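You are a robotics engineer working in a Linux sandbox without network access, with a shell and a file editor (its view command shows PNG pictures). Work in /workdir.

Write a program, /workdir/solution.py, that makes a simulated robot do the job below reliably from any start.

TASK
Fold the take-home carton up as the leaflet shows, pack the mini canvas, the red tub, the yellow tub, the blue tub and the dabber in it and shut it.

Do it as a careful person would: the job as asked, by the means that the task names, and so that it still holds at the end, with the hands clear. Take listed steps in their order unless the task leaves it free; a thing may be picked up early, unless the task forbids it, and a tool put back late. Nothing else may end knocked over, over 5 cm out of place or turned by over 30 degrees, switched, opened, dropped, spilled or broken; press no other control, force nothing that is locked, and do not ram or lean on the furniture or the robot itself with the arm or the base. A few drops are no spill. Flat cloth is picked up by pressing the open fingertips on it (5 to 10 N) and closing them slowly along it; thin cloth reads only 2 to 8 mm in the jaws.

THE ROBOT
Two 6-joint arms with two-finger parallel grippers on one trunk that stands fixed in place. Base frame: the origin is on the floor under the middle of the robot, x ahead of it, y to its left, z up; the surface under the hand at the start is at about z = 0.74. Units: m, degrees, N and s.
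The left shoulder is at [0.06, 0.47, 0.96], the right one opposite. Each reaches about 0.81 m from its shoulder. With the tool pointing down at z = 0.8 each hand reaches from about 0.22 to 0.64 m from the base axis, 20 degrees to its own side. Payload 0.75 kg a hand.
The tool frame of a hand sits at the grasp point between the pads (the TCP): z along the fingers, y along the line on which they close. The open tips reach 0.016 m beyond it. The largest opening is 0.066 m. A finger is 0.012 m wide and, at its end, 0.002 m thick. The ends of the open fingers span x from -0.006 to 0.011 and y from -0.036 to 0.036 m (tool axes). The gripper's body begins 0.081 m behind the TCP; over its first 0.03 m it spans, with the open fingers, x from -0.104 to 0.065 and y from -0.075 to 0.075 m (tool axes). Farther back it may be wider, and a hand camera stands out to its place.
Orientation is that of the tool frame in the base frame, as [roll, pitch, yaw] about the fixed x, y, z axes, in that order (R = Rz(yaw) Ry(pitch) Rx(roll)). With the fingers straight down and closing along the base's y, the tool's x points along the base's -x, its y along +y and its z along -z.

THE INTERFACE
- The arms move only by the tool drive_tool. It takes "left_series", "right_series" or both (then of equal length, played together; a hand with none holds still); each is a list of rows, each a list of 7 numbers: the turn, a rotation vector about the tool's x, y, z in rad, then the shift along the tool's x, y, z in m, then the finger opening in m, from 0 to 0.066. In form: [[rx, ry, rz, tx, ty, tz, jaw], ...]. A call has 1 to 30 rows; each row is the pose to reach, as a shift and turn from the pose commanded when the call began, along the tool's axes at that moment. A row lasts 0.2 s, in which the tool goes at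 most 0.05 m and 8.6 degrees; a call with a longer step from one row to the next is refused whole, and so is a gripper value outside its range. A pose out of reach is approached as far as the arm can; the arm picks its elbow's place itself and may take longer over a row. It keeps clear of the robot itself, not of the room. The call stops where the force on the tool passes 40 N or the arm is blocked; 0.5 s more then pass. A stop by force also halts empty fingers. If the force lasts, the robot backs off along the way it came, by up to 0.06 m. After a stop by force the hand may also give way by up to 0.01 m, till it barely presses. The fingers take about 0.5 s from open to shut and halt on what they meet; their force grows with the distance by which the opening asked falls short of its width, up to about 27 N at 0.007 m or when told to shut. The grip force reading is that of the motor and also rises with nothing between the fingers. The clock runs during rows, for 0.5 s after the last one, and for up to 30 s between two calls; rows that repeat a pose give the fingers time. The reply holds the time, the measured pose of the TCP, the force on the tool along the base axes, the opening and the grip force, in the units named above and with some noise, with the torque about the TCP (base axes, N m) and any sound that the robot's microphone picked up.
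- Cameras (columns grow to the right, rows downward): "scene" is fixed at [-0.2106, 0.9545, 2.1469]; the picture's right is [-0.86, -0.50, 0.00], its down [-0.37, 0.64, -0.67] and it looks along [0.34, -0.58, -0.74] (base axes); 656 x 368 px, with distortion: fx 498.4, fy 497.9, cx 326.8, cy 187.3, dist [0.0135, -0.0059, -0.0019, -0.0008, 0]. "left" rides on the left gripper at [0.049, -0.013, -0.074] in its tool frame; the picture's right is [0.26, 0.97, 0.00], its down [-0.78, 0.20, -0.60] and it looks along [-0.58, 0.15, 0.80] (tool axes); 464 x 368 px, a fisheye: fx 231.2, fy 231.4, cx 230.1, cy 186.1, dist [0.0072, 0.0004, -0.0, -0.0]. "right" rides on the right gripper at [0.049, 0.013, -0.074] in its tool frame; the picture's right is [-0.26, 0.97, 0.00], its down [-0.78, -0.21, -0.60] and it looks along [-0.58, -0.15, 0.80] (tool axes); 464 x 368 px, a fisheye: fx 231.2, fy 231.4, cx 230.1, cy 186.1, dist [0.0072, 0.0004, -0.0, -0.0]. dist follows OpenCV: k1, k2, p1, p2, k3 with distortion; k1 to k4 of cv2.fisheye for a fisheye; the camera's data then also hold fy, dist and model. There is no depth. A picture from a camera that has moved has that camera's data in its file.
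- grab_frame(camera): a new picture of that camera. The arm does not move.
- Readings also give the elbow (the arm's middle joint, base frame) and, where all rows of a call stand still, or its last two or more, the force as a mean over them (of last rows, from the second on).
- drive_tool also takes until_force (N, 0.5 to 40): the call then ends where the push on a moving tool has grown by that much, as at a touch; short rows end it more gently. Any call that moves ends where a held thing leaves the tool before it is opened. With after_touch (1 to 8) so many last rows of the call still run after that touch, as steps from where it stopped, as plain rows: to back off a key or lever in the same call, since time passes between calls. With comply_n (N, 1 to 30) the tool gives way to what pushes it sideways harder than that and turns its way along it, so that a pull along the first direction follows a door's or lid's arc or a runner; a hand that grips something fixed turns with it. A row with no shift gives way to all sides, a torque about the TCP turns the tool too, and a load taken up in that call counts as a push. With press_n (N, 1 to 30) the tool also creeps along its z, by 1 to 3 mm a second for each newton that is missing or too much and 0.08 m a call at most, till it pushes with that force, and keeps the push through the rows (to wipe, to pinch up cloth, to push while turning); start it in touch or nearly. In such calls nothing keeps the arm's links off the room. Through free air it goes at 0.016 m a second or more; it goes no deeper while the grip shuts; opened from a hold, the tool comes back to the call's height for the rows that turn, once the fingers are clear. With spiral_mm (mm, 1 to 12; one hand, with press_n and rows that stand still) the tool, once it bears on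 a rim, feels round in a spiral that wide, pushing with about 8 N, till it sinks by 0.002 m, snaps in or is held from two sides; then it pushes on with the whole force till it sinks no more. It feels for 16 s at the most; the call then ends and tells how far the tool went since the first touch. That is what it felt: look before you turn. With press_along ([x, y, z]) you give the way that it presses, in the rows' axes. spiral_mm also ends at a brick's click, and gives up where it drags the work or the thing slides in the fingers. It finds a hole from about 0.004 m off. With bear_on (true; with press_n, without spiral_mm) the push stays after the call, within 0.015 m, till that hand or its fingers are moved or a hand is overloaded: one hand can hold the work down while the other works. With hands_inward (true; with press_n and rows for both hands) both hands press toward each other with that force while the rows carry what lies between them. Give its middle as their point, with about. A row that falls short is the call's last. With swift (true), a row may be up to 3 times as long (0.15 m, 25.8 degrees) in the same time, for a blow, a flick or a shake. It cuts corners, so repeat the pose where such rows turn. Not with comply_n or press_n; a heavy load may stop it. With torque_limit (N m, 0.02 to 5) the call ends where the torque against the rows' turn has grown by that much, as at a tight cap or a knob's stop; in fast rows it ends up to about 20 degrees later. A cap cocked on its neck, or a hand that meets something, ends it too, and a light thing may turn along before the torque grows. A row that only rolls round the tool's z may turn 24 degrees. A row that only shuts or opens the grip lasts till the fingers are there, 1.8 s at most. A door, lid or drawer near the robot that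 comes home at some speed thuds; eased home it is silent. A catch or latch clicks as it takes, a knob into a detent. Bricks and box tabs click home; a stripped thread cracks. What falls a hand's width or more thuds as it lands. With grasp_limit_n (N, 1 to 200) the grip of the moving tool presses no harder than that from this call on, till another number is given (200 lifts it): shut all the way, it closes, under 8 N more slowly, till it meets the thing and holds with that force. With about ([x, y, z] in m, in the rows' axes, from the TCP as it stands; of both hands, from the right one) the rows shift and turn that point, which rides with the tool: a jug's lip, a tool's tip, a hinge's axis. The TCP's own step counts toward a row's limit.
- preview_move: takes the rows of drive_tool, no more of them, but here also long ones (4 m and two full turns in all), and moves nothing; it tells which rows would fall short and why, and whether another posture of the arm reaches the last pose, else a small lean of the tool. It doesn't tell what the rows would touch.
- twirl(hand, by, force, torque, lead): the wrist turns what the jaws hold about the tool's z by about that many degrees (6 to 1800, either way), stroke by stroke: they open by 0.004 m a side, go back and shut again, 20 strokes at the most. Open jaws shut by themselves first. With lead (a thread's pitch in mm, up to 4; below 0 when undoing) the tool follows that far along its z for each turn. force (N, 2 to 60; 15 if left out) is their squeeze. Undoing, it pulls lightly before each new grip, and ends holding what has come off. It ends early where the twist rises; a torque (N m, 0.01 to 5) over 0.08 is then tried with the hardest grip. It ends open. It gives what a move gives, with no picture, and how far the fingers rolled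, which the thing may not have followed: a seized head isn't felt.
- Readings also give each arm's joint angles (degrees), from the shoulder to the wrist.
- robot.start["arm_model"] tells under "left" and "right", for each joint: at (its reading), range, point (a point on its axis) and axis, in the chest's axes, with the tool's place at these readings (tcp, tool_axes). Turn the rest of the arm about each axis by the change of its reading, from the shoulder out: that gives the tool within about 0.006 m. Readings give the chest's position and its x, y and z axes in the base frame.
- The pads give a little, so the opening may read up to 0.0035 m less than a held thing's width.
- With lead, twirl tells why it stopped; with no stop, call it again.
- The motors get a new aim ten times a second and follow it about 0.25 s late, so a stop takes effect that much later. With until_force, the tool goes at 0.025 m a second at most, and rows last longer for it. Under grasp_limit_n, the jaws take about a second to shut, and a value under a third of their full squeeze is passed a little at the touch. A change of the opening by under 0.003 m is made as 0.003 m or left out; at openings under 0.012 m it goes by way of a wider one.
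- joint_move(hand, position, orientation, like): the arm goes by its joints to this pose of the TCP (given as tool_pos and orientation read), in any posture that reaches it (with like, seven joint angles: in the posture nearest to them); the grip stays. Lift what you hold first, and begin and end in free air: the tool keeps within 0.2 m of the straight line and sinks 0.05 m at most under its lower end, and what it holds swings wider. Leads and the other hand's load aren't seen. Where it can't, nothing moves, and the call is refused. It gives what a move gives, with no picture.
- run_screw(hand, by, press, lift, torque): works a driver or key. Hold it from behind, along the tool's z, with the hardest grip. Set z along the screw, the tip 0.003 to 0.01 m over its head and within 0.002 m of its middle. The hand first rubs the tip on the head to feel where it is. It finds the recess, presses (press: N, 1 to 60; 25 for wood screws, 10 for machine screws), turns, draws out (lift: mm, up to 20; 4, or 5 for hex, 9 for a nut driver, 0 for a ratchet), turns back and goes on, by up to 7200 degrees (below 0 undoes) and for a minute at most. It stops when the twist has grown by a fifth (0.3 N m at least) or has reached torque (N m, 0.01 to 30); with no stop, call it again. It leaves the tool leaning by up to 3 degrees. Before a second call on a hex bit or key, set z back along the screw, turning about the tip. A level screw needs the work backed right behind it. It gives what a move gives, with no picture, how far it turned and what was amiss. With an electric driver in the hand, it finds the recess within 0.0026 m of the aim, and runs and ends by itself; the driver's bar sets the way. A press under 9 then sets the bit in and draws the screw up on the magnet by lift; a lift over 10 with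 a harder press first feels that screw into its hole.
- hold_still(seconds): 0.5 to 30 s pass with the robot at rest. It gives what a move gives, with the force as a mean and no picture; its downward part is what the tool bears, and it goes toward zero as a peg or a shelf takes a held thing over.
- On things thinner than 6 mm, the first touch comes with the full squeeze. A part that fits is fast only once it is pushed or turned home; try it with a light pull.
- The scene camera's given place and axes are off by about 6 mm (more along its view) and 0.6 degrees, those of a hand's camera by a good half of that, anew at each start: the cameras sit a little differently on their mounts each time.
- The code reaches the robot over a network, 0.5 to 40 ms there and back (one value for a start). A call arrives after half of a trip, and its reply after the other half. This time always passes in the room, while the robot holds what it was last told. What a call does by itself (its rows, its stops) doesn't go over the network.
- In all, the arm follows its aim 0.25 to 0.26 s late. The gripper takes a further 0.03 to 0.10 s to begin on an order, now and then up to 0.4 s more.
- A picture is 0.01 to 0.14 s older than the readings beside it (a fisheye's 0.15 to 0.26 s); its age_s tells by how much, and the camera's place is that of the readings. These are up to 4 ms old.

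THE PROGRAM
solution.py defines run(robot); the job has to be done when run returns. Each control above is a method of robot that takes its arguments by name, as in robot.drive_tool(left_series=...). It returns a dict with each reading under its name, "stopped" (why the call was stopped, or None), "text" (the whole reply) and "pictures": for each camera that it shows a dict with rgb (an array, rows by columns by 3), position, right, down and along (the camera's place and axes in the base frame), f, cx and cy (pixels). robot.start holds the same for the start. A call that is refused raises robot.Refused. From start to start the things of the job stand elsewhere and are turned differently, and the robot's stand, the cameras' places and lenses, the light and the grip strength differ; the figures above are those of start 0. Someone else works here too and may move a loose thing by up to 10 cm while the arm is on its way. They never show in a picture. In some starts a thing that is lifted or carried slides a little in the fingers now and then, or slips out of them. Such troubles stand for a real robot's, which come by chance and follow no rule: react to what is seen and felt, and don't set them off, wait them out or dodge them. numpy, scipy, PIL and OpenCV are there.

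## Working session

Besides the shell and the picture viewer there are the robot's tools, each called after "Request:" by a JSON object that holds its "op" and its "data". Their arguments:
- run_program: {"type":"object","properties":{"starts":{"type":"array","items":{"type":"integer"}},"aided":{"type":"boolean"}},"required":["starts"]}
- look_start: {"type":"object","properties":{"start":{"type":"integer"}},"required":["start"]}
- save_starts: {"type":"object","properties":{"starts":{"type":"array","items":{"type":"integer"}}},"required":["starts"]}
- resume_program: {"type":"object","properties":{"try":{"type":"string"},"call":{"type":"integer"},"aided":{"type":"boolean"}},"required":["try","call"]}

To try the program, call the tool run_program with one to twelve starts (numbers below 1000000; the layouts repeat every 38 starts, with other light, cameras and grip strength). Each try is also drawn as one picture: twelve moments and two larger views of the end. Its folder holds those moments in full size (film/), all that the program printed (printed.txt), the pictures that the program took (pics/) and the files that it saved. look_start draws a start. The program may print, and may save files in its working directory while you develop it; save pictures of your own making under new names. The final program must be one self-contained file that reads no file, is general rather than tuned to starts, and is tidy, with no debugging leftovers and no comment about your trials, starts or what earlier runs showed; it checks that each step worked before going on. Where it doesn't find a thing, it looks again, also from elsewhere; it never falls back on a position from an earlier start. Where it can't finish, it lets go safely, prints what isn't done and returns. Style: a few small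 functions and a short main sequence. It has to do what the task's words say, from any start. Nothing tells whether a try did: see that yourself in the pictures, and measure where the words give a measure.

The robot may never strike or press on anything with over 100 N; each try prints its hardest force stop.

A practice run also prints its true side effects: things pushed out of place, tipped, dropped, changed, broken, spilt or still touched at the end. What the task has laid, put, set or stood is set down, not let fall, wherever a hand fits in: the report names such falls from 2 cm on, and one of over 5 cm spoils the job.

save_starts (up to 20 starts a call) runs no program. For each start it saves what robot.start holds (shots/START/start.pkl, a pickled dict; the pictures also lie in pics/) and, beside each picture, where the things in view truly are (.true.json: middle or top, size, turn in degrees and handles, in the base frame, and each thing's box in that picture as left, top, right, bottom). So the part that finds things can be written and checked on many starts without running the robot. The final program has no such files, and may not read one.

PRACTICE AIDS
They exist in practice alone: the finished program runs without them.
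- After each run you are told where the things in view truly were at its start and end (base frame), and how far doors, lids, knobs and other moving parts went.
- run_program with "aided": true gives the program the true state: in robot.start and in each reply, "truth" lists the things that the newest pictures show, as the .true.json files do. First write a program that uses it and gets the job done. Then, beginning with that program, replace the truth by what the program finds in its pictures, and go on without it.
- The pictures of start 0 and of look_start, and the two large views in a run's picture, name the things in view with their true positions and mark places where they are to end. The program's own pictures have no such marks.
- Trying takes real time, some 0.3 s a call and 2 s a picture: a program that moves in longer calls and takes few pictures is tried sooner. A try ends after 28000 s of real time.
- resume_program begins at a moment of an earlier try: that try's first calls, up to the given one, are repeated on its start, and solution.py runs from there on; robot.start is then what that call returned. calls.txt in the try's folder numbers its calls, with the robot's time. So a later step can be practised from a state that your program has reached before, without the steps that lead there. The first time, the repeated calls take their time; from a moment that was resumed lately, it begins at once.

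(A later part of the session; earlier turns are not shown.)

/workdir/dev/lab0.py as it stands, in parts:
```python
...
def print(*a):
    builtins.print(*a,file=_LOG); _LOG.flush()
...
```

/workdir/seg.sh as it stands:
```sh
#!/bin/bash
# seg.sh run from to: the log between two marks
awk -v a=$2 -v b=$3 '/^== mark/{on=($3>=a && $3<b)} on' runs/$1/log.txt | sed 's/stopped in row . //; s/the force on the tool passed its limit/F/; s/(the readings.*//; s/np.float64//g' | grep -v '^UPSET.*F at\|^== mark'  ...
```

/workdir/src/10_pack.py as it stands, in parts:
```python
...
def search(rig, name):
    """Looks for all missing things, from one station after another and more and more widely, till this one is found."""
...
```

```bash
cd /workdir; grep -h heard runs/043_start*/log.txt | cut -c1-120 | sort | uniq -c | head -12; cat > scratch/lifts.py <<'E'
import re,sys,glob
run=sys.argv[1]
for f in sorted(glob.glob(f'runs/{run}_start*/log.txt'),key=lambda f:int(re.search(r'start(\d+)',f)[1])):
    k=re.search(r'start(\d+)',f)[1]; name=None; out=[]; cur=None; ang={}
    for l in open(f):
        if l.startswith(('ACT','MOVE')):
            w=l.split(); name=w[1] if w[2]=='lift' else None
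            if name: out.append([name,'',[]])
        if not name: continue
        if l.startswith(' stances'): out[-1][1]=re.search(r'lean (-?\d+) tilt -?\d+ side (-?\d)',l).expand(r'\1/\2')
        for n,v in re.findall(r'(\w+)=(-?\d+)',l) if l.startswith(' #') else []: ang[n]=int(v)
        m=re.match(r' #\d+ (edge|up) ?(\d*).*?e\[ *(-?\d+) +(-?\d+) +(-?\d+)\]',l)
        if m:
            a=ang.get(name,0)
            if m[1]=='edge': out[-1][2].append([a,int(m[5]),[]])
            else: out[-1][2][-1][2].append(a)
        if l.startswith('UPSET'): out[-1][2].append('UP')
    print('==',k)
    for n,s,t in out:
        if len(sys.argv)>2 and n not in sys.argv[2:]: continue
        print('  ',n,s,' | '.join(x if x=='UP' else f"{x[0]}(z{x[1]}):"+','.join(map(str,x[2][:3]+x[2][3:][-1:])) for x in t))
E
python3 scratch/lifts.py 043 | cut -c1-150
```

```text
      1    !! 329 heard: click, click
      1    !! 347 heard: click, click
      1    !! 348 heard: click, click
      1    !! 361 heard: click, click
      1    !! 369 heard: click, click
      1    !! 399 heard: click, click
      1    !! 403 heard: click, click
      1    !! 413 heard: click, click
      1    !! 461 heard: click, click
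      1    !! 496 heard: click, click
      1    !! 537 heard: click, click
== 0
   sideR 8/1 0(z2):0,0 | 0(z2):0,0 | 0(z2):0,0
   sideR 16/1 UP
   sideR 0/1 0(z1):0,8,0 | 0(z2):0,7,0 | 0(z2):0,6,19,31
   sideR 0/1 8(z2):8,24,36,95
   sideL 0/-1 0(z-3):6,19,34,40 | 16(z-3):23,36,48,92
   front 0/-1 0(z2):2,7,10 | 1(z-7):9 | 1(z-8):10
   front 0/-1 UP
   front -8/-1 0(z2):0,8,25 | 7(z-8):14,23,35,84
   wingR -16/-1 0(z5):0 | 0(z2):8,0 | 0(z2):3,9,0
   wingR 0/-1 2(z4):0 | 0(z1):9,16,29,36 | 13(z3):21,39,56,94
   wingL 8/-1 0(z-3):11,30,48 | 21(z1):33,51,62,91
   flap 0/1 0(z2):10,34,44 | 11(z-1):22,58,70,89
== 1
   sideR 16/1 0(z2):8,0 | 0(z2):8 | UP
   sideR 8/1 0(z1):0,0 | 0(z2):0,0 | 0(z1):0,0
   sideR 0/1 0(z1):0,6,0 | 0(z1):0,6,0 | 0(z1):0,3
   sideR 16/-1 0(z1):0,0 | 0(z3):0,0 | 0(z4):0,0
   sideR 8/-1 0(z2):0,11,25,33 | 8(z2):8,27,44,106
   sideL 0/1 0(z0):0,10,20,35 | 15(z0):15,26,38,89
   front 0/-1 0(z0):3,8,0 | 0(z1):0,8,21,86
   wingR -16/-1 0(z6):0 | 0(z3):7,2 | 2(z3):15,24,37
   wingR -8/-1 13(z3):23,42,58,94
   wingL 0/-1 0(z2):7,24,8 | 8(z1):18,34,50,88
   flap 0/1 UP
   flap 0/-1 0(z0):0,8,18,35 | 15(z0):17,28,49,84
== 2
   sideR 8/1 0(z0):9,0 | 0(z1):8,0 | 0(z1):6,0
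   sideR 0/1 0(z1):6,15,31,35 | 13(z0):22,36,52,90
   sideL 0/1 0(z-4):10,27,48,48 | 22(z0):32,46,63,93
   front 0/-1 0(z1):4,11,28 | 8(z0):15,27,42,91
   wingR -16/-1 0(z1):8,22,5 | 5(z1):18,28,41,94
   wingL 8/-1 0(z2):3,18,3 | 3(z-4):3,3,3,95 | 55(z-3):60,72,84,89
   flap 0/1 0(z-1):9,28,48 | 21(z1):32,56,70,91
== 3
   sideR 16/1 0(z1):9,22,5 | 5(z0):13,29,48,95
   sideL -8/1 0(z-3):8,24,44,48 | 21(z-1):30,47,66,100
   front 0/-1 0(z0):4,12,27 | 6(z-2):13,24,40,91
   wingR -16/-1 0(z1):10,26,11 | 11(z1):22,41,59,96
   wingL 8/-1 0(z-4):7,20,55,72 | 42(z-2):48,63,75,90
   flap 0/-1 0(z4):0 | 0(z1):5,20,37,42 | 11(z1):16,39,60,95
== 4
   sideR 0/-1 0(z1):6,0 | 0(z1):5,0 | 0(z1):5,0
   sideR 0/-1 0(z1):7,18,3 | 3(z1):12,25,40 | 16(z2):25,43,62,92
   sideL 0/1 0(z-4):10,28,48,48 | 22(z0):30,48,63,92
   front 0/-1 0(z0):4,11,0,0 | 0(z-1):2,9,0,0 | 0(z-1):3,11,26,27
   front 0/-1 7(z-6):12,20,36,91
   wingR -16/-1 0(z1):0,6,12,25 | 7(z1):7,18,26,106
   wingL 8/-1 0(z0):0,9,15,33 | 13(z0):13,23,32,87
   flap 0/1 0(z-1):0,8,17,37 | 12(z-2):12,24,37,85
== 5
   sideR 16/1 0(z1):8,0 | 0(z1):6,0 | 0(z2):8,0
   sideR 8/1 0(z1):14,18,8 | 8(z1):15,33,49,95
   sideL 0/1 0(z-4):10,27,48,53 | 23(z-1):32,50,66,98
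   front 0/-1 0(z1):4,9,15,17 | 3(z-6):7,18,34,86
   wingR -16/-1 0(z1):10,1 | 1(z2):9,9,3 | 3(z2):12,15,3
   wingR 0/-1 3(z0):10,15,19 | 4(z1):7,18,18,85
   wingL 8/1 0(z-3):9,26,50,60 | 29(z1):35,54,72,90
   flap 0/1 0(z1):6,22,40 | 14(z1):24,44,63,86
== 7
   sideR 8/1 0(z4):0 | 0(z0):8,21,4 | 4(z0):16,32,44
   sideR 16/1 18(z4):28,48,63,95
   sideL 0/1 0(z-5):11,29,49,52 | 23(z0):40,55,66,90
   front 0/-1 0(z-1):4,14,1 | 1(z-1):6,17,31 | 10(z1):17,29,46,91
   wingR -16/-1 0(z2):10,0 | 0(z2):6,0 | 0(z2):7,0
   wingR -8/-1 0(z1):0 | 0(z1):0 | 0(z1):0
   wingR -16/-1 0(z2):9,0 | 0(z2):6,13,0 | 0(z2):6,0
   wingR 0/-1 0(z1):8,21,6 | 6(z1):12,27,44,94
   wingL 8/-1 0(z1):5,0 | 0(z1):4,1,1 | 1(z0):6,20,4
   wingL 8/1 4(z2):10,28,40 | 16(z2):20,36,58,87
   flap 0/1 0(z2):4,18,33,40 | 14(z0):23,42,68,88
== 8
   sideR 16/1 0(z1):7,13,25,6 | 6(z1):13,26,38,95
   sideL 0/1 0(z-4):10,28,48,53 | 21(z0):29,45,65,97
   front 0/-1 0(z0):3,8,0,0 | 0(z1):0,7,21,83
   wingR -16/-1 0(z1):7,0 | 0(z2):6,11,21 | 4(z2):10,20,30,94
   wingL 8/-1 0(z1):8,1 | 1(z1):8,22,7 | 7(z2):13,29,46,100
   flap 0/1 0(z-1):8,26,49 | 15(z-1):22,46,76,90
== 11
   sideR 8/1 0(z2):7,18,8 | 8(z2):16,36,49,96
   sideL 0/-1 0(z-3):11,30,47 | 20(z0):31,47,59,90
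   front 0/-1 0(z1):5,15,1 | 1(z0):6,17,32 | 11(z1):18,31,46,91
   wingR -16/-1 0(z2):9,0 | 0(z2):9,2 | 2(z2):12,28,39
   wingR -8/-1 17(z2):29,40,58,92
   wingL 8/-1 0(z1):8,24,6 | 6(z0):12,26,44,98
   flap 0/1 0(z0): | UP
   flap 0/-1 0(z1):0,8,17,7 | 7(z0):7,18,27,85
== 13
   sideR 8/1 0(z0):8,0 | 0(z1):9,0 | 0(z1):9,0
   sideR 0/1 0(z0):10,0 | 0(z0):10,0 | 0(z1):7,23,39
   sideR 0/-1 18(z2):25,44,62,97
   sideL 0/1 0(z-5):10,26,44,48 | 20(z-2):30,47,63,96
   front 0/-1 0(z0):4,12,28 | 8(z-2):15,28,45,91
   wingR -16/-1 0(z2):9,0 | 0(z1):5,15,2 | 2(z1):10,10,16
   wingR -8/-1 2(z1):9,4 | 4(z1):8,18,31,95
   wingL 0/-1 0(z1):4,16,6 | 6(z1):11,24,40,92
   flap 0/1 0(z3):0,14,29,36 | 14(z2):19,37,65,88
== 14
   sideR 8/1 0(z2):0 | 0(z2):7 | UP
   sideR 16/1 0(z2):0,6,15,0 | 0(z2):0,3,11,24 | 5(z2):5,10,22,85
   sideL 0/1 0(z2):0,10,19,32 | 12(z3):12,23,32,106
   front 0/-1 0(z1):4,10,14,17 | 2(z-2):5,17,29,85
   wingR -16/-1 0(z2):0,0,8,0 | 0(z0):0,0 | 0(z2):0,0,0
   wingR -8/-1 0(z1):0,0,0 | 0(z0):0,0,0 | 0(z2):0,0,0
   wingR 0/-1 0(z0):0,10,18,38 | 11(z1):11,25,38,88
   wingL 0/-1 UP
   wingL 0/-1 UP
   wingL 0/1 UP
   wingL 8/-1 0(z3):0,8,13,22 | 7(z2):7,15,23,84
   flap 0/1 0(z2):0,8,17,28 | 9(z1):9,17,28,92
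== 16
   sideR 0/1 0(z2):6,16,33,12 | 12(z2):20,37,52,91
   sideL 0/-1 0(z-3):10,26,46 | 19(z-1):29,46,61,96
   front 0/-1 0(z2):3,9,11 | 0(z1):8 | 3(z-1):10
   front 0/-1 0(z3):7 | 1(z4):9 | 4(z-2):12
   front 8/-1 0(z2):5 | 0(z6):2,18,29,72
   wingR 0/1 0(z3):4,12,0 | 0(z3):4,13,23,28 | 10(z4):10,24,34,83
   wingL 16/1 UP
   wingL 8/-1 0(z-2):0,8,13,32 | 13(z-3):13,22,32,83
   flap 0/-1 0(z0):0,7,15,32 | 12(z-1):12,21,34,83
```

```bash
cd /workdir; sed -n '/^def edge_row/,/^def lay/p' old/src_042/09_fold.py; ls dev; sed -n '/development harness/,$p' runs/042_start2/solution.py | sed -n '/^def setup/,$p' | tail -n +6
```

```text
def edge_row(st, angle, overlap=0., inward=0., up=0., down=0., back=0., lift=0.):
    """The outer finger against a flap's cut edge, with the tip by overlap below it. inward and up push in the flap's axes."""
    edge = (free_edge(st.rig, st.name)[0] - 1.4j) * way(max(0, angle))
    push = (-inward + 1j * up) * way(angle) - 1j * down
    x = edge.real + back + overlap * np.tan(np.radians(max(-12, angle - 90)))
    return st.row(1, x, edge.imag - 1.4 - overlap + lift, 62, push=np.array([push.real, 0, push.imag]))


def start_flap(rig, name, hand, alongs, hold):
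    """Lifts a flat flap by the friction of a fingertip on its cut edge, so that it stays a little off the table."""
    length = free_edge(rig, name)[0]
    push = np.clip(370 / length, 5.5, 8.5) + rig.tried['start_flap'] % 3

    def rise(st, *angles): return [edge_row(st, angle, 0, push, moment(angle, 0) / length) for angle in angles]

    team = Team(rig, hand, name, lambda st: rise(st, 0, 22, 45), alongs, hold, tilts=(-7,), leans=(-16, -8, 0, 8, 16), cost=0.5)
    yield team.score
    st = team.worker
    team.begin(edge_row(st, 0, back=5, lift=5), reading=29)
    st.enter(edge_row(st, 0, back=7, lift=6))
    st.look()
    st.enter(edge_row(st, 0, back=5, lift=4))
    expect(rig, name, 2, 10, 20)
    team.work([edge_row(st, 0, down=down, back=back) for down, back in ((3.5, 4), (7, 3))])
    team.work([edge_row(st, 0, 0, share * push, 0, 7, back) for share, back in ((0, -1), (0.7, 0), (1, 0), (1, 0))], tag='edge')
    team.work([edge_row(st, 0, 0, push, 0, 3.5)] + rise(st, 1, 4, 9, 16, 24, 33, 42, 44, 44), tag='up')
    team.work([edge_row(st, 25, 0, 0.7 * push), edge_row(st, 18, back=4), edge_row(st, 18, back=14)])


def scoop(rig, name, hand, alongs, hold):
    """Gets under a started flap's edge and stands it up."""
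    team = Team(rig, hand, name, lambda st: [edge_row(st, angle, angle / 8) for angle in (0, 45, 98)], alongs, hold,
                tilts=(-7,), leans=(-25, -16, -8, 0, 8, 16, 25), cost=0.3)
    yield min(team.score, next(lay(rig, name, hand, alongs, hold))) if name == 'sideR' else team.score
    st, (length, start) = team.worker, free_edge(rig, name)
    under = np.clip(length * sind(start) - 1, 0, 13)

    def at(angle, load=1., more=0., **place):
        inward = np.interp(angle, [25, 45, 70, 90], [7, 5, 2, 0]) * (48 / length) ** 0.5 + more
        return edge_row(st, angle, np.interp(angle, [52, 85], [under, 13]), load * inward, load * moment(angle, start) / length, **place)

    team.begin(at(start, 0, back=5, lift=5))
    st.enter(at(start, 0, back=6, lift=3))
    expect(rig, name, start, 14, 28, 45, 58)
    team.work([at(start, 0, back=4), at(start, 0, back=-1), at(start), at(start + 2), at(start + 6)], tag='edge')
    more = 0.
    for angles in np.array_split(steps(start + 11, max(start + 20, 56), 6), 2):
        more = np.clip(more + 0.6 * (norm(team.arm.push) - 1.8 * team.arm.grip), -1, 4)
        team.work([at(angle, more=more) for angle in angles], tag='scoop')
    team.work([at(angle) for angle in (*steps(angles[-1] + 7, 98, 8), 98)], 4, tag='scoop')
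    rig.wait(1.5)
    team.work([st.row(1, 12, length - 6, 62), st.row(1, length / 2, length + 14, 62), st.row(1, length + 8, length + 10, 62)])


def lay(rig, name, hand, alongs, hold):
act1.py
act10.py
act11.py
act2.py
act3.py
act4.py
act5.py
act6.py
act7.py
act8.py
act9.py
cam0.py
core0.py
e1.py
e2.py
e3.py
e4.py
e5.py
e6.py
e7.py
e8.py
e9.py
el.py
eye1.py
f1.py
f2.py
f3.py
f4.py
f5.py
f6.py
f7.py
f8.py
g1.py
g2.py
g3.py
g4.py
g5.py
g6.py
geo1.py
h1.py
h2.py
i0.py
i1.py
i2.py
i3.py
j1.py
k1.py
k2.py
kin0.py
lab0.py
lab1.py
lab2.py
m1.py
model0.py
p1.py
p2.py
p3.py
p4.py
probe.py
rig1.py
rig2.py
t_look.py
t_score.py
t_seat.py
t_shut.py
t_start.py
track0.py
track1.py
view0.py
which.py
    g.adopt(views, [g.belief])

VAR = [(0, 7, 0, .55), (0, 7, 1, .55), (0, 3.5, 1, .55), (3.5, 7, 0, .75), (3.5, 7, 1, .75), (3.5, 3.5, 1, .75)]
BR = [.55]
def brace(row, force): return -force * Z - BR[0] * row[2] * [1, 1, 0]
def edge_lab(rig, name):
    hand, along, beside, inside = FLAPS[name]
    length = free_edge(rig, name)[0]; push = np.clip(370 / length, 5.5, 8.5)
    def rise(st, *angles): return [edge_row(st, angle, 0, push, moment(angle, 0) / length) for angle in angles]
    team = Team(rig, hand, name, lambda st: rise(st, 0, 22, 45), [along], (name, along + np.array(beside), inside), tilts=(-7,), leans=(-16, -8, 0, 8, 16), cost=0.5)
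    yield team.score
    st = team.worker
    team.begin(edge_row(st, 0, back=5, lift=5), reading=29)
    print(' holder', round(team.force, 1), team.holder.rig.arm[team.holder.hand].force.round())
    p0 = push
    for _ in range(3):
        if not TODO: break
        k = TODO.pop(0); more, down, slow, BR[0] = VAR[k]; push = p0 + more
        st.enter(edge_row(st, 0, back=7, lift=6))
        st.look(shift=0.004)
        st.enter(edge_row(st, 0, back=5, lift=4))
        expect(rig, name, 2, 10)
        print('VAR', name, k)
        team.work([edge_row(st, 0, down=d, back=back) for d, back in ((down / 2, 4), (down, 3))], tag='down')
        team.work([edge_row(st, 0, 0, share * push, 0, down, back) for share, back in ((0, -1), (0.7, 0), (1, 0), (1, 0))], tag='edge')
        if slow:
            team.work([edge_row(st, 0, 0, push, 0, d) for d in steps(down, 0, 1.2)[1:]], tag='ease')
            team.work(rise(st, .3, .6, 1, 1.4, 1.9, 2.5, 3.3, 4.5, 6, 8, 11, 14, 17, 17), tag='up')
        else:
            team.work([edge_row(st, 0, 0, push, 0, 3.5)] + rise(st, 1, 4, 9, 17, 17), tag='up')
        team.work([edge_row(st, 10, 0, 0.7 * push), edge_row(st, 10, back=4), edge_row(st, 10, back=14)])
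def main(g):
    global TODO
    survey(g); rng = np.random.default_rng(int(abs(g.belief.carton()[0, 3]) * 1e5))
    for name, home in (('sideR', (0.39, -0.11, 5)), ('wingL', (0.385, -0.15, 0)), ('sideL', (0.39, -0.11, 5))):
        TODO = list(rng.permutation(6)); step = Step(name, name, edge_lab, Rig.angle, 1, 1, 1, home); STAGES[0].append(step)
        for _ in range(4):
            if TODO and g.angle(name) < 5:
                try: attempt(g, step)
                except GaveUp as why: print('GAVEUP', why); break
```

```bash
cd /workdir; f() { W=190 ./seg.sh 043_start$1 $2 $3 | grep -v '^WRONG\|^ here' | sed 's/0\.[0-9]*x[0-9]* //g; s/, 0.741//; s/  */ /g' | cut -c1-150; }; echo S4; f 4 590 665; echo S7;  f 7 705 740; echo S11; f 11 590 612; grep -n "^ *60[0-9]\|^ *59[5-9]" runs/043_start4/calls.txt | cut -c1-100
```

```text
S4
ACT back lift_lid 2.3
 stances flap l along 0 lean -30 tilt 0 side -1 score 2.3; sideL r along -30 lean 0 tilt 0 side -1 score 14.1;
 see 600 lr 0.81 flap+14
 !! 601 (right hand): F at 40 N ; 
 see 608 lr 0.84 flap+8
 -> 608 t=830 [ 0.421 -0.098] 4 flap=78(70)
MOVE carry [ 0.365 -0.085] 0
 stances sideL r along 20 lean 8 tilt 0 side 1 score 13.7;
 see 610 r 0.77 
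 see 618 lr 0.88 
 -> 618 t=844 [ 0.366 -0.09 ] -2 flap=74(70)
ACT back lift_lid 7.9
 stances flap l along 0 lean -8 tilt 0 side 1 score 7.9; sideL r along -30 lean 0 tilt 0 side 1 score 14.8;
 see 621 lr 0.82 flap+5
 see 627 l 0.73 flap+5
 #632 grip | l [6 332 21] e[1 -1 1] F[-1 1 2] gap 10.1/0 | hold 24 | top=90 inner=89 flap=70 | [0.365, -0.091] -2.0 0
 #633 lid | l [1 310 104] e[-4 2 -6] F[8 -10 -4] gap 2.5/13 | hold 19 | lid=2 flap=74 | [0.365, -0.088] -1.0 0
 see 638 lr 0.88 
 -> 638 t=865 [ 0.375 -0.086] 0 back=4(nan)
ACT back raise_back 7.5
 stances back l along 0 lean 0 tilt 0 side 1 score 7.5; sideL r along -30 lean -30 tilt 0 side -1 score 9.6;
 see 641 lr 0.83 
 see 646 l 0.82 
 !! 647 (left hand): F at 40 N ; 
 see 654 lr 0.92 flap+4
 -> 654 t=884 [ 0.379 -0.085] 0
ACT back raise_back 6.3
 stances back l along 0 lean -8 tilt 0 side 1 score 6.3; sideL r along -30 lean -30 tilt 0 side -1 score 10.3;
 see 657 lr 0.85 flap+4
 see 660 l 0.88 flap+4
 #663 raise | l [-0 188 188] e[-5 -1 -1] F[-4 4 -3] gap 0.0/21 | hold 18 | lid=12 flap=70 | [0.382, -0.09] -2.0 0
 #664 raise | l [2 106 69] e[-3 -0 -5] F[-2 6 4] gap 0.0/21 | hold 19 | back=80 lid=6 | [0.383, -0.09] -2.0 0
 #665 raise | l [5 92 71] e[-0 -3 -0] F[-5 10 4] gap 0.0/21 | hold 18 | back=91 | [0.383, -0.09] -2.0 0
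 see 671 lr 0.86 flap+5
 -> 671 t=909 [ 0.393 -0.086] -1 back=32(nan)
DONE 2 909
S7
ACT back lift_lid 8.2
 stances flap l along 0 lean -8 tilt 0 side 1 score 8.2; sideL r along -30 lean 0 tilt 0 side 1 score 14.8;
 see 712 lr 0.89 
 !! 713 (right hand): F at 40 N ; 
 see 720 lr 0.88 
 -> 720 t=923 [ 0.384 -0.089] -2
ACT back lift_lid 5.1
 stances flap l along 0 lean -8 tilt 0 side 1 score 5.1; sideL r along -30 lean 0 tilt 0 side -1 score 14.1;
 see 723 lr 0.83 
 see 729 l 0.78 
 #733 grip | l [7 335 20] e[2 -0 1] F[-4 2 2] gap 10.0/0 | hold 21 | top=89 inner=90 flap=70 | [0.385, -0.082] -1.0 0
 #734 lid | l [4 315 103] e[-1 5 -6] F[9 -6 -4] gap 2.4/13 | hold 17 | lid=3 | [0.385, -0.079] 0.0 0
 see 739 lr 0.81 flap-4
 -> 739 t=945 [ 0.398 -0.082] 0 back=6(nan) wingR=95(nan)
ACT back raise_back 7.6
 stances back l along 0 lean 0 tilt 0 side 1 score 7.6; sideL r along -30 lean -30 tilt 0 side -1 score 10.3;
 see 742 lr 0.73 flap-4
 see 746 l 0.69 flap-4
 #749 raise | l [-5 187 186] e[-5 -1 -3] F[-6 5 -3] gap 0.0/23 | hold 16 | lid=12 | [0.405, -0.079] 0.0 0
 #750 raise | l [-3 107 65] e[-3 1 -8] F[-4 6 3] gap 0.0/24 | hold 17 | back=83 lid=4 | [0.405, -0.079] 0.0 0
 #751 raise | l [1 95 70] e[1 -0 -1] F[-8 12 4] gap 0.0/24 | hold 20 | back=91 lid=11 | [0.405, -0.079] 0.0 0
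 see 757 lr 0.80 flap+4
 -> 757 t=971 [ 0.406 -0.076] -1 back=34(nan) flap=74(70)
DONE 2 971
S11
ACT back raise_back 7.7
 stances back l along 0 lean 0 tilt 0 side 1 score 7.7; sideL r along -30 lean -30 tilt 0 side -1 score 9.6;
 see 598 lr 0.77 
 see 602 l 0.73 
 !! 605 (left hand): F at 40 N ; 
 see 612 lr 0.87 
 -> 612 t=770 [ 0.404 -0.085] 0 wingL=101(100)
595:595 815.0 s drive_tool
596:596 815.3 s grab_frame
597:597 815.3 s grab_frame
598:598 819.9 s drive_tool
599:599 820.2 s grab_frame
600:600 820.3 s grab_frame
601:601 822.5 s drive_tool
602:602 824.1 s drive_tool
603:603 826.0 s drive_tool
604:604 826.8 s joint_move
605:605 827.6 s joint_move
606:606 830.5 s drive_tool
607:607 830.8 s grab_frame
608:608 830.8 s grab_frame
609:609 834.8 s drive_tool
```

```bash
cd /workdir; f() { W=190 ./seg.sh 043_start$1 $2 $3 | grep -v '^WRONG\|^ here\|^ see.* [0-9.]*x[0-9]* *$' | sed 's/0\.[0-9]*x[0-9]* //g; s/| \[0.*//; s/  */ /g; s/ | hold//' | cut -c1-130; }; grep -h "== mark.*front" runs/043_start{1,13,16,8}/log.txt | tr '\n' ' '; echo; echo S1; f 1 484 520;  echo S16; f 16 362 400; echo S8; f 8 283 312
```

```text
== mark 412 front == mark 449 front == mark 463 front == mark 513 front == mark 302 front == mark 339 front == mark 353 front == mark 406 front == mark 247 front == mark 287 front == mark 325 front == mark 362 front == mark 376 front == mark 432 front == mark 237 front == mark 273 front == mark 287 front == mark 301 front == mark 322 front 
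S1
ACT front roll_front 9.5
 stances front r along 0 lean 0 tilt 0 side -1 score 12.0; front l along 0 lean 0 tilt 30 side -1 score 9.5;
 see 516 rl 0.71 front-4 top+20 inner-33 mm+8
 see 520 r 0.65 top+20 inner-33
 #523 over | r [-1 -83 30] e[-0 1 -1] F[-2 -1 2] gap 49.6/0 22 | sideR=88 
 #524 over | r [-4 -87 3] e[-3 -5 -10] F[2 1 2] gap 29.4/0 25 | 
 #525 over | r [3 -82 5] e[3 1 3] F[-6 -7 2] gap 29.4/0 24 | 
 #526 pinch | r [-0 -90 2] e[-0 -0 -1] F[6 8 -2] gap 16.3/0 24 | 
 #527 jaw 12.9 | r [-1 -91 2] e[-1 1 -1] F[7 8 -4] gap 13.8/1 24 | 
 #528 jaw 9.8 | r [-1 -90 2] e[-1 3 -1] F[7 9 -0] gap 10.9/4 23 | 
 #529 jaw 6.7 | r [-1 -91 2] e[-1 2 -0] F[7 10 -0] gap 9.0/9 22 | top=72 
 #530 jaw 9.0 | r [-1 -93 2] e[-1 1 -0] F[4 6 -5] gap 10.2/2 22 | top=77 inner=103 
 #531 jaw 5.8 | r [-1 -93 2] e[-1 1 -0] F[3 5 -0] gap 8.6/16 20 | 
 #532 jaw 9.0 | r [-1 -93 2] e[-1 0 -0] F[3 5 -4] gap 9.9/1 21 | top=80 inner=101 
 #533 up | r [-1 -96 89] e[-1 -2 1] F[-1 0 -5] gap 65.9/0 21 | inner=99 
 see 534 r 0.66 top+10 inner-9 mm+8
 !! 537 heard: click, click
 see 545 lr 0.80 front-5 top+5 inner-10 fearL-8 sideR-5
 -> 545 t=702 [ 0.417 -0.076] -6 inner=86(96) fearL=81(90) fearR=85(nan)
DONE 0 702
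S16
ACT front crease_lip 3.8
 stances front r along 0 lean -8 tilt 26 side -1 score 3.8;
 see 364 r 0.69 front+4 top-16 inner+10
 #369 grip | r [-5 -133 29] e[0 -1 -2] F[5 -2 3] gap 4.3/14 | front=36 top=31 inner=1 fearL=76 fearR=74 
 #370 down | r [-3 -143 6] e[2 -1 -2] F[-4 0 11] gap 6.6/15 | front=2 top=57 
 #371 bend | r [-3 -142 7] e[2 1 0] F[-12 -1 12] gap 3.5/15 | front=0 top=99 inner=12 
 see 376 lr 0.86 top+7 inner-8
 -> 376 t=491 [ 0.465 -0.118] 26 front=14(15) top=63(56) inner=-7(1)
ACT front roll_front 8.8
 stances front r along 0 lean 0 tilt 0 side -1 score 12.3; front l along 0 lean 0 tilt 30 side -1 score 8.8;
 see 379 rl 0.75 inner-4
 #388 wall | r [-1 -127 29] e[-1 -0 5] F[11 -9 -5] gap 0.0/19 26 | front=48 top=56 inner=1 
 #389 wall | r [-0 -105 36] e[-0 -2 -1] F[13 -9 1] gap 0.0/18 27 | front=80 top=54 fearL=87 fearR=90 
 #390 wall | r [-0 -99 36] e[0 -2 -2] F[12 -8 1] gap 0.0/18 29 | front=89 top=49 fearL=99 fearR=102 
 see 393 r 0.58 front+7 top+10
 see 393 r 0.50 front-32 top+8
 #397 wall | r [-1 -115 27] e[-0 11 2] F[14 -6 -7] gap 0.0/18 28 | front=61 fearL=81 fearR=79 
 #398 wall | r [-1 -105 36] e[-1 -5 -2] F[14 -8 -0] gap 0.0/19 25 | front=80 fearL=87 fearR=88 
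 #399 wall | r [-1 -99 36] e[-1 -6 -2] F[13 -8 1] gap 0.0/18 26 | front=89 fearL=98 fearR=100 
 see 402 r 0.58 front+7 top+11
 see 402 r 0.48 front-23 top+7 inner-4
 #405 over | r [-2 -118 49] e[-2 8 -0] F[3 -1 2] gap 56.9/0 24 | front=62 top=63 fearL=81 fearR=79 
 #406 over | r [-1 -93 46] e[-1 4 -2] F[9 -5 -3] gap 47.6/0 24 | front=78 top=69 fearL=93 fearR=97 
 #407 over | r [-1 -95 48] e[-1 -3 -2] F[11 -5 -2] gap 41.0/1 26 | front=75 top=72 inner=4 
 #408 over | r [-0 -88 47] e[0 1 1] F[9 -1 7] gap 33.1/4 26 | front=82 top=83 sideL=84 fearL=105 fearR=112 
 #409 over | r [-0 -92 45] e[0 -5 0] F[7 -4 11] gap 28.9/2 24 | front=76 top=96 inner=8 sideL=90 fearL=96 fearR=106 
 #410 over | r [-2 -82 44] e[-1 3 -1] F[-3 -12 16] gap 30.0/5 26 | front=91 top=89 inner=6 fearR=116 
 #411 over | r [-2 -82 50] e[-2 2 0] F[-12 -12 9] gap 45.6/3 30 | top=57 inner=2 fearL=102 fearR=102 
 #412 over | r [-1 -82 42] e[-0 1 -5] F[14 -13 -4] gap 39.8/4 29 | top=78 fearL=97 fearR=96 
 !! 413 (right hand): the held thing left the tool; 
 #414 over | r [-1 -82 41] e[-1 2 -1] F[13 -2 2] gap 28.9/1 23 | top=97 inner=9 fearL=90 fearR=90 
 #415 over | r [-3 -82 17] e[-2 1 -6] F[-8 -2 7] gap 28.5/3 24 | inner=52 
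 #416 over | r [-2 -80 4] e[-1 3 1] F[-10 -0 10] gap 31.6/8 23 | inner=53 
 #417 over | r [-2 -80 4] e[-1 3 2] F[-10 -1 11] gap 32.0/8 22 | 
 #418 pinch | r [-2 -83 4] e[-1 7 1] F[1 3 10] gap 25.0/19 22 | front=89 inner=64 
 #419 jaw 12.9 | r [-2 -84 4] e[-1 4 1] F[-1 1 8] gap 24.2/22 22 | top=93 inner=67 
 #420 jaw 9.8 | r [-2 -84 4] e[-1 4 1] F[-2 0 9] gap 24.2/21 22 | 
 #421 jaw 6.7 | r [-2 -84 4] e[-1 4 1] F[-1 1 9] gap 24.2/21 22 | 
 #422 jaw 3.6 | r [-2 -84 4] e[-1 4 1] F[-1 1 9] gap 24.2/21 22 | 
 #423 jaw 0.5 | r [-2 -84 4] e[-1 4 1] F[-2 1 9] gap 24.2/21 22 | 
 #424 jaw 9.0 | r [-2 -84 4] e[-1 4 1] F[-1 0 9] gap 23.8/21 22 | inner=69 
 #425 jaw 5.8 | r [-2 -84 4] e[-1 4 1] F[-2 -0 9] gap 23.8/21 22 | top=91 
 #426 jaw 9.0 | r [-2 -84 4] e[-1 4 1] F[-3 -0 9] gap 23.8/20 22 | 
 #427 up | r [-2 -96 85] e[-2 -2 -2] F[-0 0 -4] gap 65.9/0 21 | front=52 top=57 inner=39 sideL=83 fearL=82 fearR=78 
 see 428 r 0.81 front+6 top+8 inner-16 sideL-5 fearL-6 sideR-5 fearR-4
 see 432 lr 0.81 front+6 top+12 inner-16 sideL-5 fearL-6
 -> 432 t=559 [ 0.468 -0.115] 25 front=57(51) top=69(57) inner=23(39)
S8
ACT front roll_front 7.3
 stances front r along 0 lean 0 tilt 0 side -1 score 14.2; front l along 0 lean 0 tilt 42 side -1 score 7.3;
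 !! 294 (right hand): F at 40 N ; 
 -> 301 t=431 [ 0.423 -0.063] -5 top=61(63) inner=2(1)
ACT front roll_front 10.4
 stances front r along 0 lean -18 tilt 0 side -1 score 10.4; front l along 0 lean 0 tilt 30 side -1 score 10.5;
 #310 wall | r [-0 -141 17] e[4 -12 -7] F[4 -11 -0] gap 0.0/25 30 | front=23 top=63 inner=1 
 #311 wall | r [-20 -99 31] e[-15 6 -8] F[-4 -11 -0] gap 0.0/25 24 | front=93 top=52 sideL=78 fearL=106 fearR=110 
 #312 wall | r [-15 -98 33] e[-10 1 -7] F[-6 -14 -1] gap 0.0/25 23 | front=95 fearL=121 fearR=113 
 see 315 r 0.45 front-8 top+8
 see 315 r 0.33 front-8 top+8
UPSET 315 the carton does not look as expected
 see 322 lr 0.85 front-9 top+12 inner+5
 -> 322 t=456 [ 0.427 -0.064] -5 front=44(52) top=64(52) inner=6(1)
```

```bash
cd /workdir; cat src/05_track.py; W=150 ./seg.sh 043_start3 900 930 | grep -v WRONG | sed 's/0\.[0-9]*x[0-9]* //g'; cat sim/states.py; cat sim/batch.py
```

```text
# ---------------------------------------------------------------- Keeping track of the carton

class Belief:
    """A Kalman filter over the carton's pose, its crease angles and the errors of both arms."""
    ANGLES, ARM = slice(6, 20), {'left': slice(20, 29), 'right': slice(29, 38)}

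    def __init__(self):
        self.start, self.x = on_table(0, 0, 0), np.zeros(38)
        self.P = np.diag(np.square([0.003] * 20 + [*np.radians([0.5, 0.6, 0.8, 2, 2, 2]), 0.002, 0.002, 0.002] * 2))
        self.views, self.score, self.edges, self.found = None, 0., np.zeros(len(NAMES)), np.zeros(len(NAMES))

    @property
    def share(self): return self.found.sum() / (self.edges.sum() + 5)
    def carton(self): return turned(self.start, self.x[:3], self.x[3:6])
    def angles(self): return dict(zip(HINGES, np.degrees(self.x[self.ANGLES])))
    def frames(self): return self.carton() @ np.array([*fold(self.angles()).values()])
    def loosen(self, part, sd): self.P[part, part] += np.diag(np.square(sd))

    def points(self):
        frames = self.frames()[EDGE_PANEL]
        return np.einsum('nij,nj->ni', frames[:, :3, :3], EDGE_POINT) + frames[:, :3, 3]

    def anew(self, parts=(), values=(), sds=()):
        """A copy with some parts of the state set afresh."""
        new = Belief()
        new.start, new.x, new.P = self.start, self.x.copy(), self.P.copy()
        for i, value, sd in zip(parts, values, sds):
            new.P[i, :] = new.P[:, i] = 0
            new.x[i], new.P[i, i] = value, sd ** 2
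        return new

    def guessing(self, angles, sd=7):
        return self.anew([6 + HINGES.index(name) for name in angles], np.radians([*angles.values()]), [np.radians(sd)] * len(angles))

    def jostled(self, shift):
        """A copy in which the carton may have been pushed by about this much."""
        new = self.anew()
        new.loosen(slice(2, 5), [5 * shift, shift, shift])
        return new

    def placed(self, T, shift=0.012, turn=3):
        """A copy in which the carton lies flat on the table within about this much of a pose."""
        new = self.anew(range(6), [0] * 6, [0.003, 0.003, np.radians(turn), shift, shift, 0.0003])
        new.start = on_table(*T[:2, 3], yaw_of(T))
        return new

    def true_tool(self, hand, T, q, sense=1):
        """Where a tool that is read at T really is; with sense -1, the reverse."""
        error = sense * jacobian(hand, q) @ self.x[self.ARM[hand]]
        return turned(T, error[:3], error[3:])

    def eye(self, view):
        return self.true_tool(view.hand, view.read, view.q) @ view.camera.mount

    def sight(self, view):
        """The edges in view: pixel, normal, kind (face, far side of a cut, fold, flat crease), whether they lie against the
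        table, the derivative of their shift by the state, their panel and their weight."""
        frames, eye, project = self.frames(), self.eye(view), view.camera.project
        R, top, crease = frames[EDGE_PANEL, :3, :3], EDGE_POINT[:, 2] > 0, EDGE_CREASE >= 0
        bend = np.where(crease, self.x[5 + EDGE_CREASE], 0)
        out, up = np.einsum('nij,nj->ni', R, EDGE_OUT), R[:, :, 2] * np.where(top, 1, -1)[:, None]
        p = self.points() - out * (top * np.tan(np.clip(bend, 0, 2.1) / 2) * CARD / 2)[:, None]
        uv, far = project(p, eye), norm(eye[:3, 3] - p)
        face, cut = (((eye[:3, 3] - p) * normal).sum(1) / far > 0.05 for normal in (up, out))
        k = np.flatnonzero((face | cut & ~crease) & (uv > 3).all(1) & (uv < np.subtract(view.rgb.shape[1::-1], 4)).all(1) & (p[:, 2] > TABLE_Z - 0.02))
        k = k[view.fingers[uv[k, 1].astype(int), uv[k, 0].astype(int)] == 0]
        hits = panel_hits(frames, eye[:3, 3], p[k])
        for own in (EDGE_PANEL, np.where(crease, EDGE_CREASE, EDGE_PANEL)):
            hits[own[k], np.arange(len(k))] = np.inf
        clear = hits.min(0) > 1 - 0.0005 / far[k]
        k, backed = k[clear], np.isfinite(hits.min(0)[clear])
        p, uv, face, cut, crease, bend, out, up = (a[k] for a in (p, uv, face, cut, crease, bend, out, up))
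        by_shift = np.stack([(project(p + 1e-4 * e, eye) - uv) / 1e-4 for e in np.eye(3)], -1)
        along = np.einsum('nij,nj->ni', by_shift, np.cross(up, out))
        normal = along[:, ::-1] * [1, -1] / norm(along)[:, None]
        normal *= np.sign(np.einsum('ni,nij,nj->n', normal, by_shift, np.where(face[:, None], out, up)))[:, None]
        g = np.einsum('ni,nij->nj', normal, by_shift)
        J = np.zeros((len(k), 38))
        J[:, :6] = np.c_[np.cross(p - frames[0, :3, 3], g), g]
        for j, name in enumerate(HINGES):
            J[:, 6 + j] = MOVED_BY[EDGE_PANEL[k], j] * (np.cross(p - apply(frames[j + 1], PANELS[name][1]), g) @ frames[j + 1, :3, :3] @ PANELS[name][2])
        J[:, self.ARM[view.hand]] = -np.c_[np.cross(p - view.read[:3, 3], g), g] @ jacobian(view.hand, view.q)
        kind = np.where(crease, np.where(abs(bend) < 0.45, 3, 2), np.where(face, np.where(cut | ~backed, 0, 2), 1))
        thin = abs((g * up).sum(1)) * CARD < 2.5
        outline = ~backed & (kind != 3) & (~cut | crease | thin & (p[:, 2] > TABLE_Z + 0.015))
        weight = np.clip(norm(along) / 800, 0, 1) * ~(thin & (kind == 1)) * np.array([1, 0.5, 0.5, 0.25])[kind]
        return [a[weight > 0] for a in (uv, normal, kind, outline, J, EDGE_PANEL[k], weight)]

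    def fitted(self, view):
        """A copy that is fitted to a picture, with each panel's edges in view, those that were found, and a score to compare guesses by."""
        new, info = self.anew(), np.linalg.inv(self.P)
        for doubt in (1, 0.6, 0.35, 0.2, 0.12, 0.07, 0.04, 0, 0):
            uv, normal, kind, outline, J, panel, weight = new.sight(view)
            if len(uv) < 15:
                return self.anew()
            sd = np.clip(doubt * np.sqrt(((J @ self.P) * J).sum(1)), 0, 20) + 0.8
            d, strength, hidden = view.edge_profiles(uv, normal, kind, outline, int(min(40, 2.5 * np.percentile(sd, 90))))
            before, after = np.roll(strength, 1, 1), np.roll(strength, -1, 1)
            likely = ((strength >= before) & (strength > after) & (abs(d) < d[-1])) * np.clip((strength - 0.012) / 0.08, 0, 1) * (1 + strength)
            at = d + (d[1] - d[0]) * np.clip((after - before) / (2 * (2 * strength - before - after) + 1e-6), -0.5, 0.5)
            weight, change = weight * ~hidden, np.zeros(38)
            for _ in range(4):
                pull = likely * np.exp(-0.5 * ((at - (J @ change)[:, None]) / sd[:, None]) ** 2)
                total = pull.sum(1)
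                trust = weight / (total + 0.15) / (2 * sd) ** 2
                A = J.T @ (J * (trust * total)[:, None]) + info
                change = np.linalg.solve(A, J.T @ (trust * (pull * at).sum(1)) - info @ (new.x - self.x))
            new.x += change
        P, moved = np.linalg.inv(A), new.x - self.x
        new.edges, new.found = (np.bincount(panel, part, len(NAMES)) for part in (weight, weight * (total > 0.15)))
        new.P, new.score = (P + P.T) / 2, (1.7 * new.found - 0.7 * new.edges).sum() - 0.5 * moved @ info @ moved
        new.debug = uv, normal, kind, hidden, total, (pull * at).sum(1) / (total + 1e-9) #dev
        return new

    def seeing(self, views):
        """A copy that is fitted to those of the pictures that bear it out."""
        new, fits = self.anew(), []
        for view in views:
            fits.append(new.fitted(view))
            new = fits[-1] if fits[-1].share > 0.45 else new
        new.views = views
        new.score, new.edges, new.found = (sum(parts) for parts in zip(*((fit.score, fit.edges, fit.found) for fit in fits)))
        new.fits = " ".join(f"{fit.share:.2f}x{fit.edges.sum():.0f}" for fit in fits) #dev
        return new

    def mended(self, views, fixed):
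        """This fitted belief, or a clearly better one with other angles for the panels that fit worst."""
        best, lack = self, (self.edges - 1.3 * self.found) * [name in HINGES and name not in fixed for name in NAMES]
        for i in [i for i in lack.argsort()[:-3:-1] if lack[i] > 3]:
            angles = best.angles()[NAMES[i]] + np.array([0, -14, 14, -30, 30, -48])
            same, *others = (best.guessing({NAMES[i]: angle}, 6).seeing(views) for angle in angles[(angles > -25) & (angles < 115) | (angles == angles[0])])
            rivals = [rival for rival in others if rival.found[i] > max(same.found[i] + 4, 0.75 * rival.edges[i]) and rival.score > same.score + 6]
            best = max(rivals, key=lambda belief: belief.score, default=same if same.found[i] > best.found[i] + 4 else best)
        return best


 here 1.1; (0,0,0) 0.9 (-1,0,0) 0.8 (0,-1,0) 0.9 (0,0,-1) -7.9 (0,0,1) 1.9 (-1,0,1) 1.9 (-1,-1,1) 2.9 (-1,-1,0) 1.1 (0,-1,1) 2.4 (-1,-2,1) 0.0
ACT lid shut 1.1
 stances front r along 0 lean 18 tilt 0 side -1 score 1.1; back l along 0 lean 8 tilt 0 side 1 score 13.6;
 see 908 rl 0.53 top+4 inner-4 back+21 lid+15 mm+20
 see 908 rl 0.53 top+4 inner-4 back+20 lid+15 mm+17
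 #913 swing | l [-5 65 71] e[-1 -0 1] F[-1 3 -6] gap 0.0/25 | hold 3 | back=88 lid=67 flap=29 bearL=97 | [0.416, 0.06, 0.741] 16.0 0
 #914 swing | l [-4 72 71] e[-1 -6 11] F[2 -4 10] gap 63.2/0 | hold 3 | lid=90 bearL=89 wingL=98 | [0.407, 0.103, 0.741] 14.0 0
   !! 915 (left hand): F at 47 N ; 
 see 922 lr 0.74 back+37 lid+34 flap+62 sideL+4 wingL-8 wingR-10 mm+54
  -> 922 t=1152 [0.407 0.041] 13 back=89(53) lid=90(55) flap=90(28) wingL=90(98) wingR=90(100)
DONE 4 1152
FINISHED
EARS=dict(sideL=75,sideR=75,fearL=98,fearR=98,bearL=98,bearR=98)
EARS2=dict(sideL=66,sideR=66,fearL=85,fearR=85,bearL=85,bearR=85)
def E(S,e=85,**k): return dict(sideL=S,sideR=S,fearL=e,fearR=e,bearL=e,bearR=e,**k)
def TRAY(**k): return dict(sideL=89,sideR=89,fearL=89,fearR=89,bearL=89,bearR=89,front=90,top=90,inner=90,**k)
def PRE(**k): return dict(sideL=88,sideR=89,fearL=85,fearR=86,bearL=85,bearR=85,front=14,**k)
def CAM(S=94,e=-40,**k): return dict(sideL=S,sideR=S,fearL=e,fearR=e,bearL=e,bearR=e,**k)

import json,glob as _g
EDGES=[.258,.205,.255,.35,.254,.307,.278,.25,.268,.264,.257,.257,.23,.257,.21,.268,.307,.275,.275,.268]
def layout(n):
    import numpy as np
    T={}
    for f in _g.glob(f'/workdir/shots/{n}/pics/*.true.json'): T.update({t['name']:t for t in json.load(open(f))['things']})
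    items={k:(*T[k]['centre'][:2],T[k]['yaw']) for k in ('mini canvas','red tub','yellow tub','blue tub','dabber') if k in T}
    c=T['take-home carton']; B=[]
    for names in (('red tub','yellow tub','blue tub'),('mini canvas','dabber')):
        P=np.array([items[k][:2] for k in names if k in items])
        if len(P)>1:
            d=P[-1]-P[0]
            if len(P)==3: d=max((a-b for a in P for b in P),key=np.linalg.norm)
            B.append((*P.mean(0),np.degrees(np.arctan2(d[1],d[0]))-90))
    return dict(C=(*c['centre'][:2],c['yaw']),items=items,boards=B,edge=EDGES[n])
"""python3 sim/batch.py files 'base kw' 'var1' 'var2' ... ; prints lines matching GREP for each"""
import sys,io,os,re,contextlib,time; sys.path.insert(0,'/workdir/sim')
os.environ['OMP_NUM_THREADS']=os.environ['OPENBLAS_NUM_THREADS']='1'
from multiprocessing import Pool
from go import *
import cv2; cv2.setNumThreads(1)
def one(a):
    k,var=a; kw={**eval('dict(%s)'%sys.argv[2]),**eval('dict(%s)'%var)}; kw.pop('cols',0); out=io.StringIO()
    opts=dict(kw.pop('opts',{}),**kw.pop('o',{}),id='abcdefghijklmnopqrstuvwxyz'[k]+'_')
    with contextlib.redirect_stdout(out):
        s,ns=load(sys.argv[1].split(','),opts=opts,**kw); ns['run'](s)
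    open(f'/workdir/scratch/batch{k}.txt','w').write(out.getvalue())
    C=s.body('base'); pat=os.environ.get('GREP','^(UPSET|WRONG|MENDED|GAVEUP|ERROR|FINI)|Error|!!')
    lines=[l[:int(os.environ.get('W',150))] for l in out.getvalue().split('\n') if re.search(pat,l)]
    return f'--{k} {var}: t={s.d.time:.0f} at {C[:2,3].round(3)} {np.degrees(np.arctan2(C[1,0],C[0,0])):.0f} peak {s.peak:.0f} '+' '.join(f'{n}={a:.0f}' for n,a in s.ang().items() if abs(a)>1.5)+''.join('\n   '+l for l in lines)
if __name__=='__main__':
    with Pool(2) as p:
        for r in p.imap(one,list(enumerate(sys.argv[3:]))): print(r,flush=True)
```

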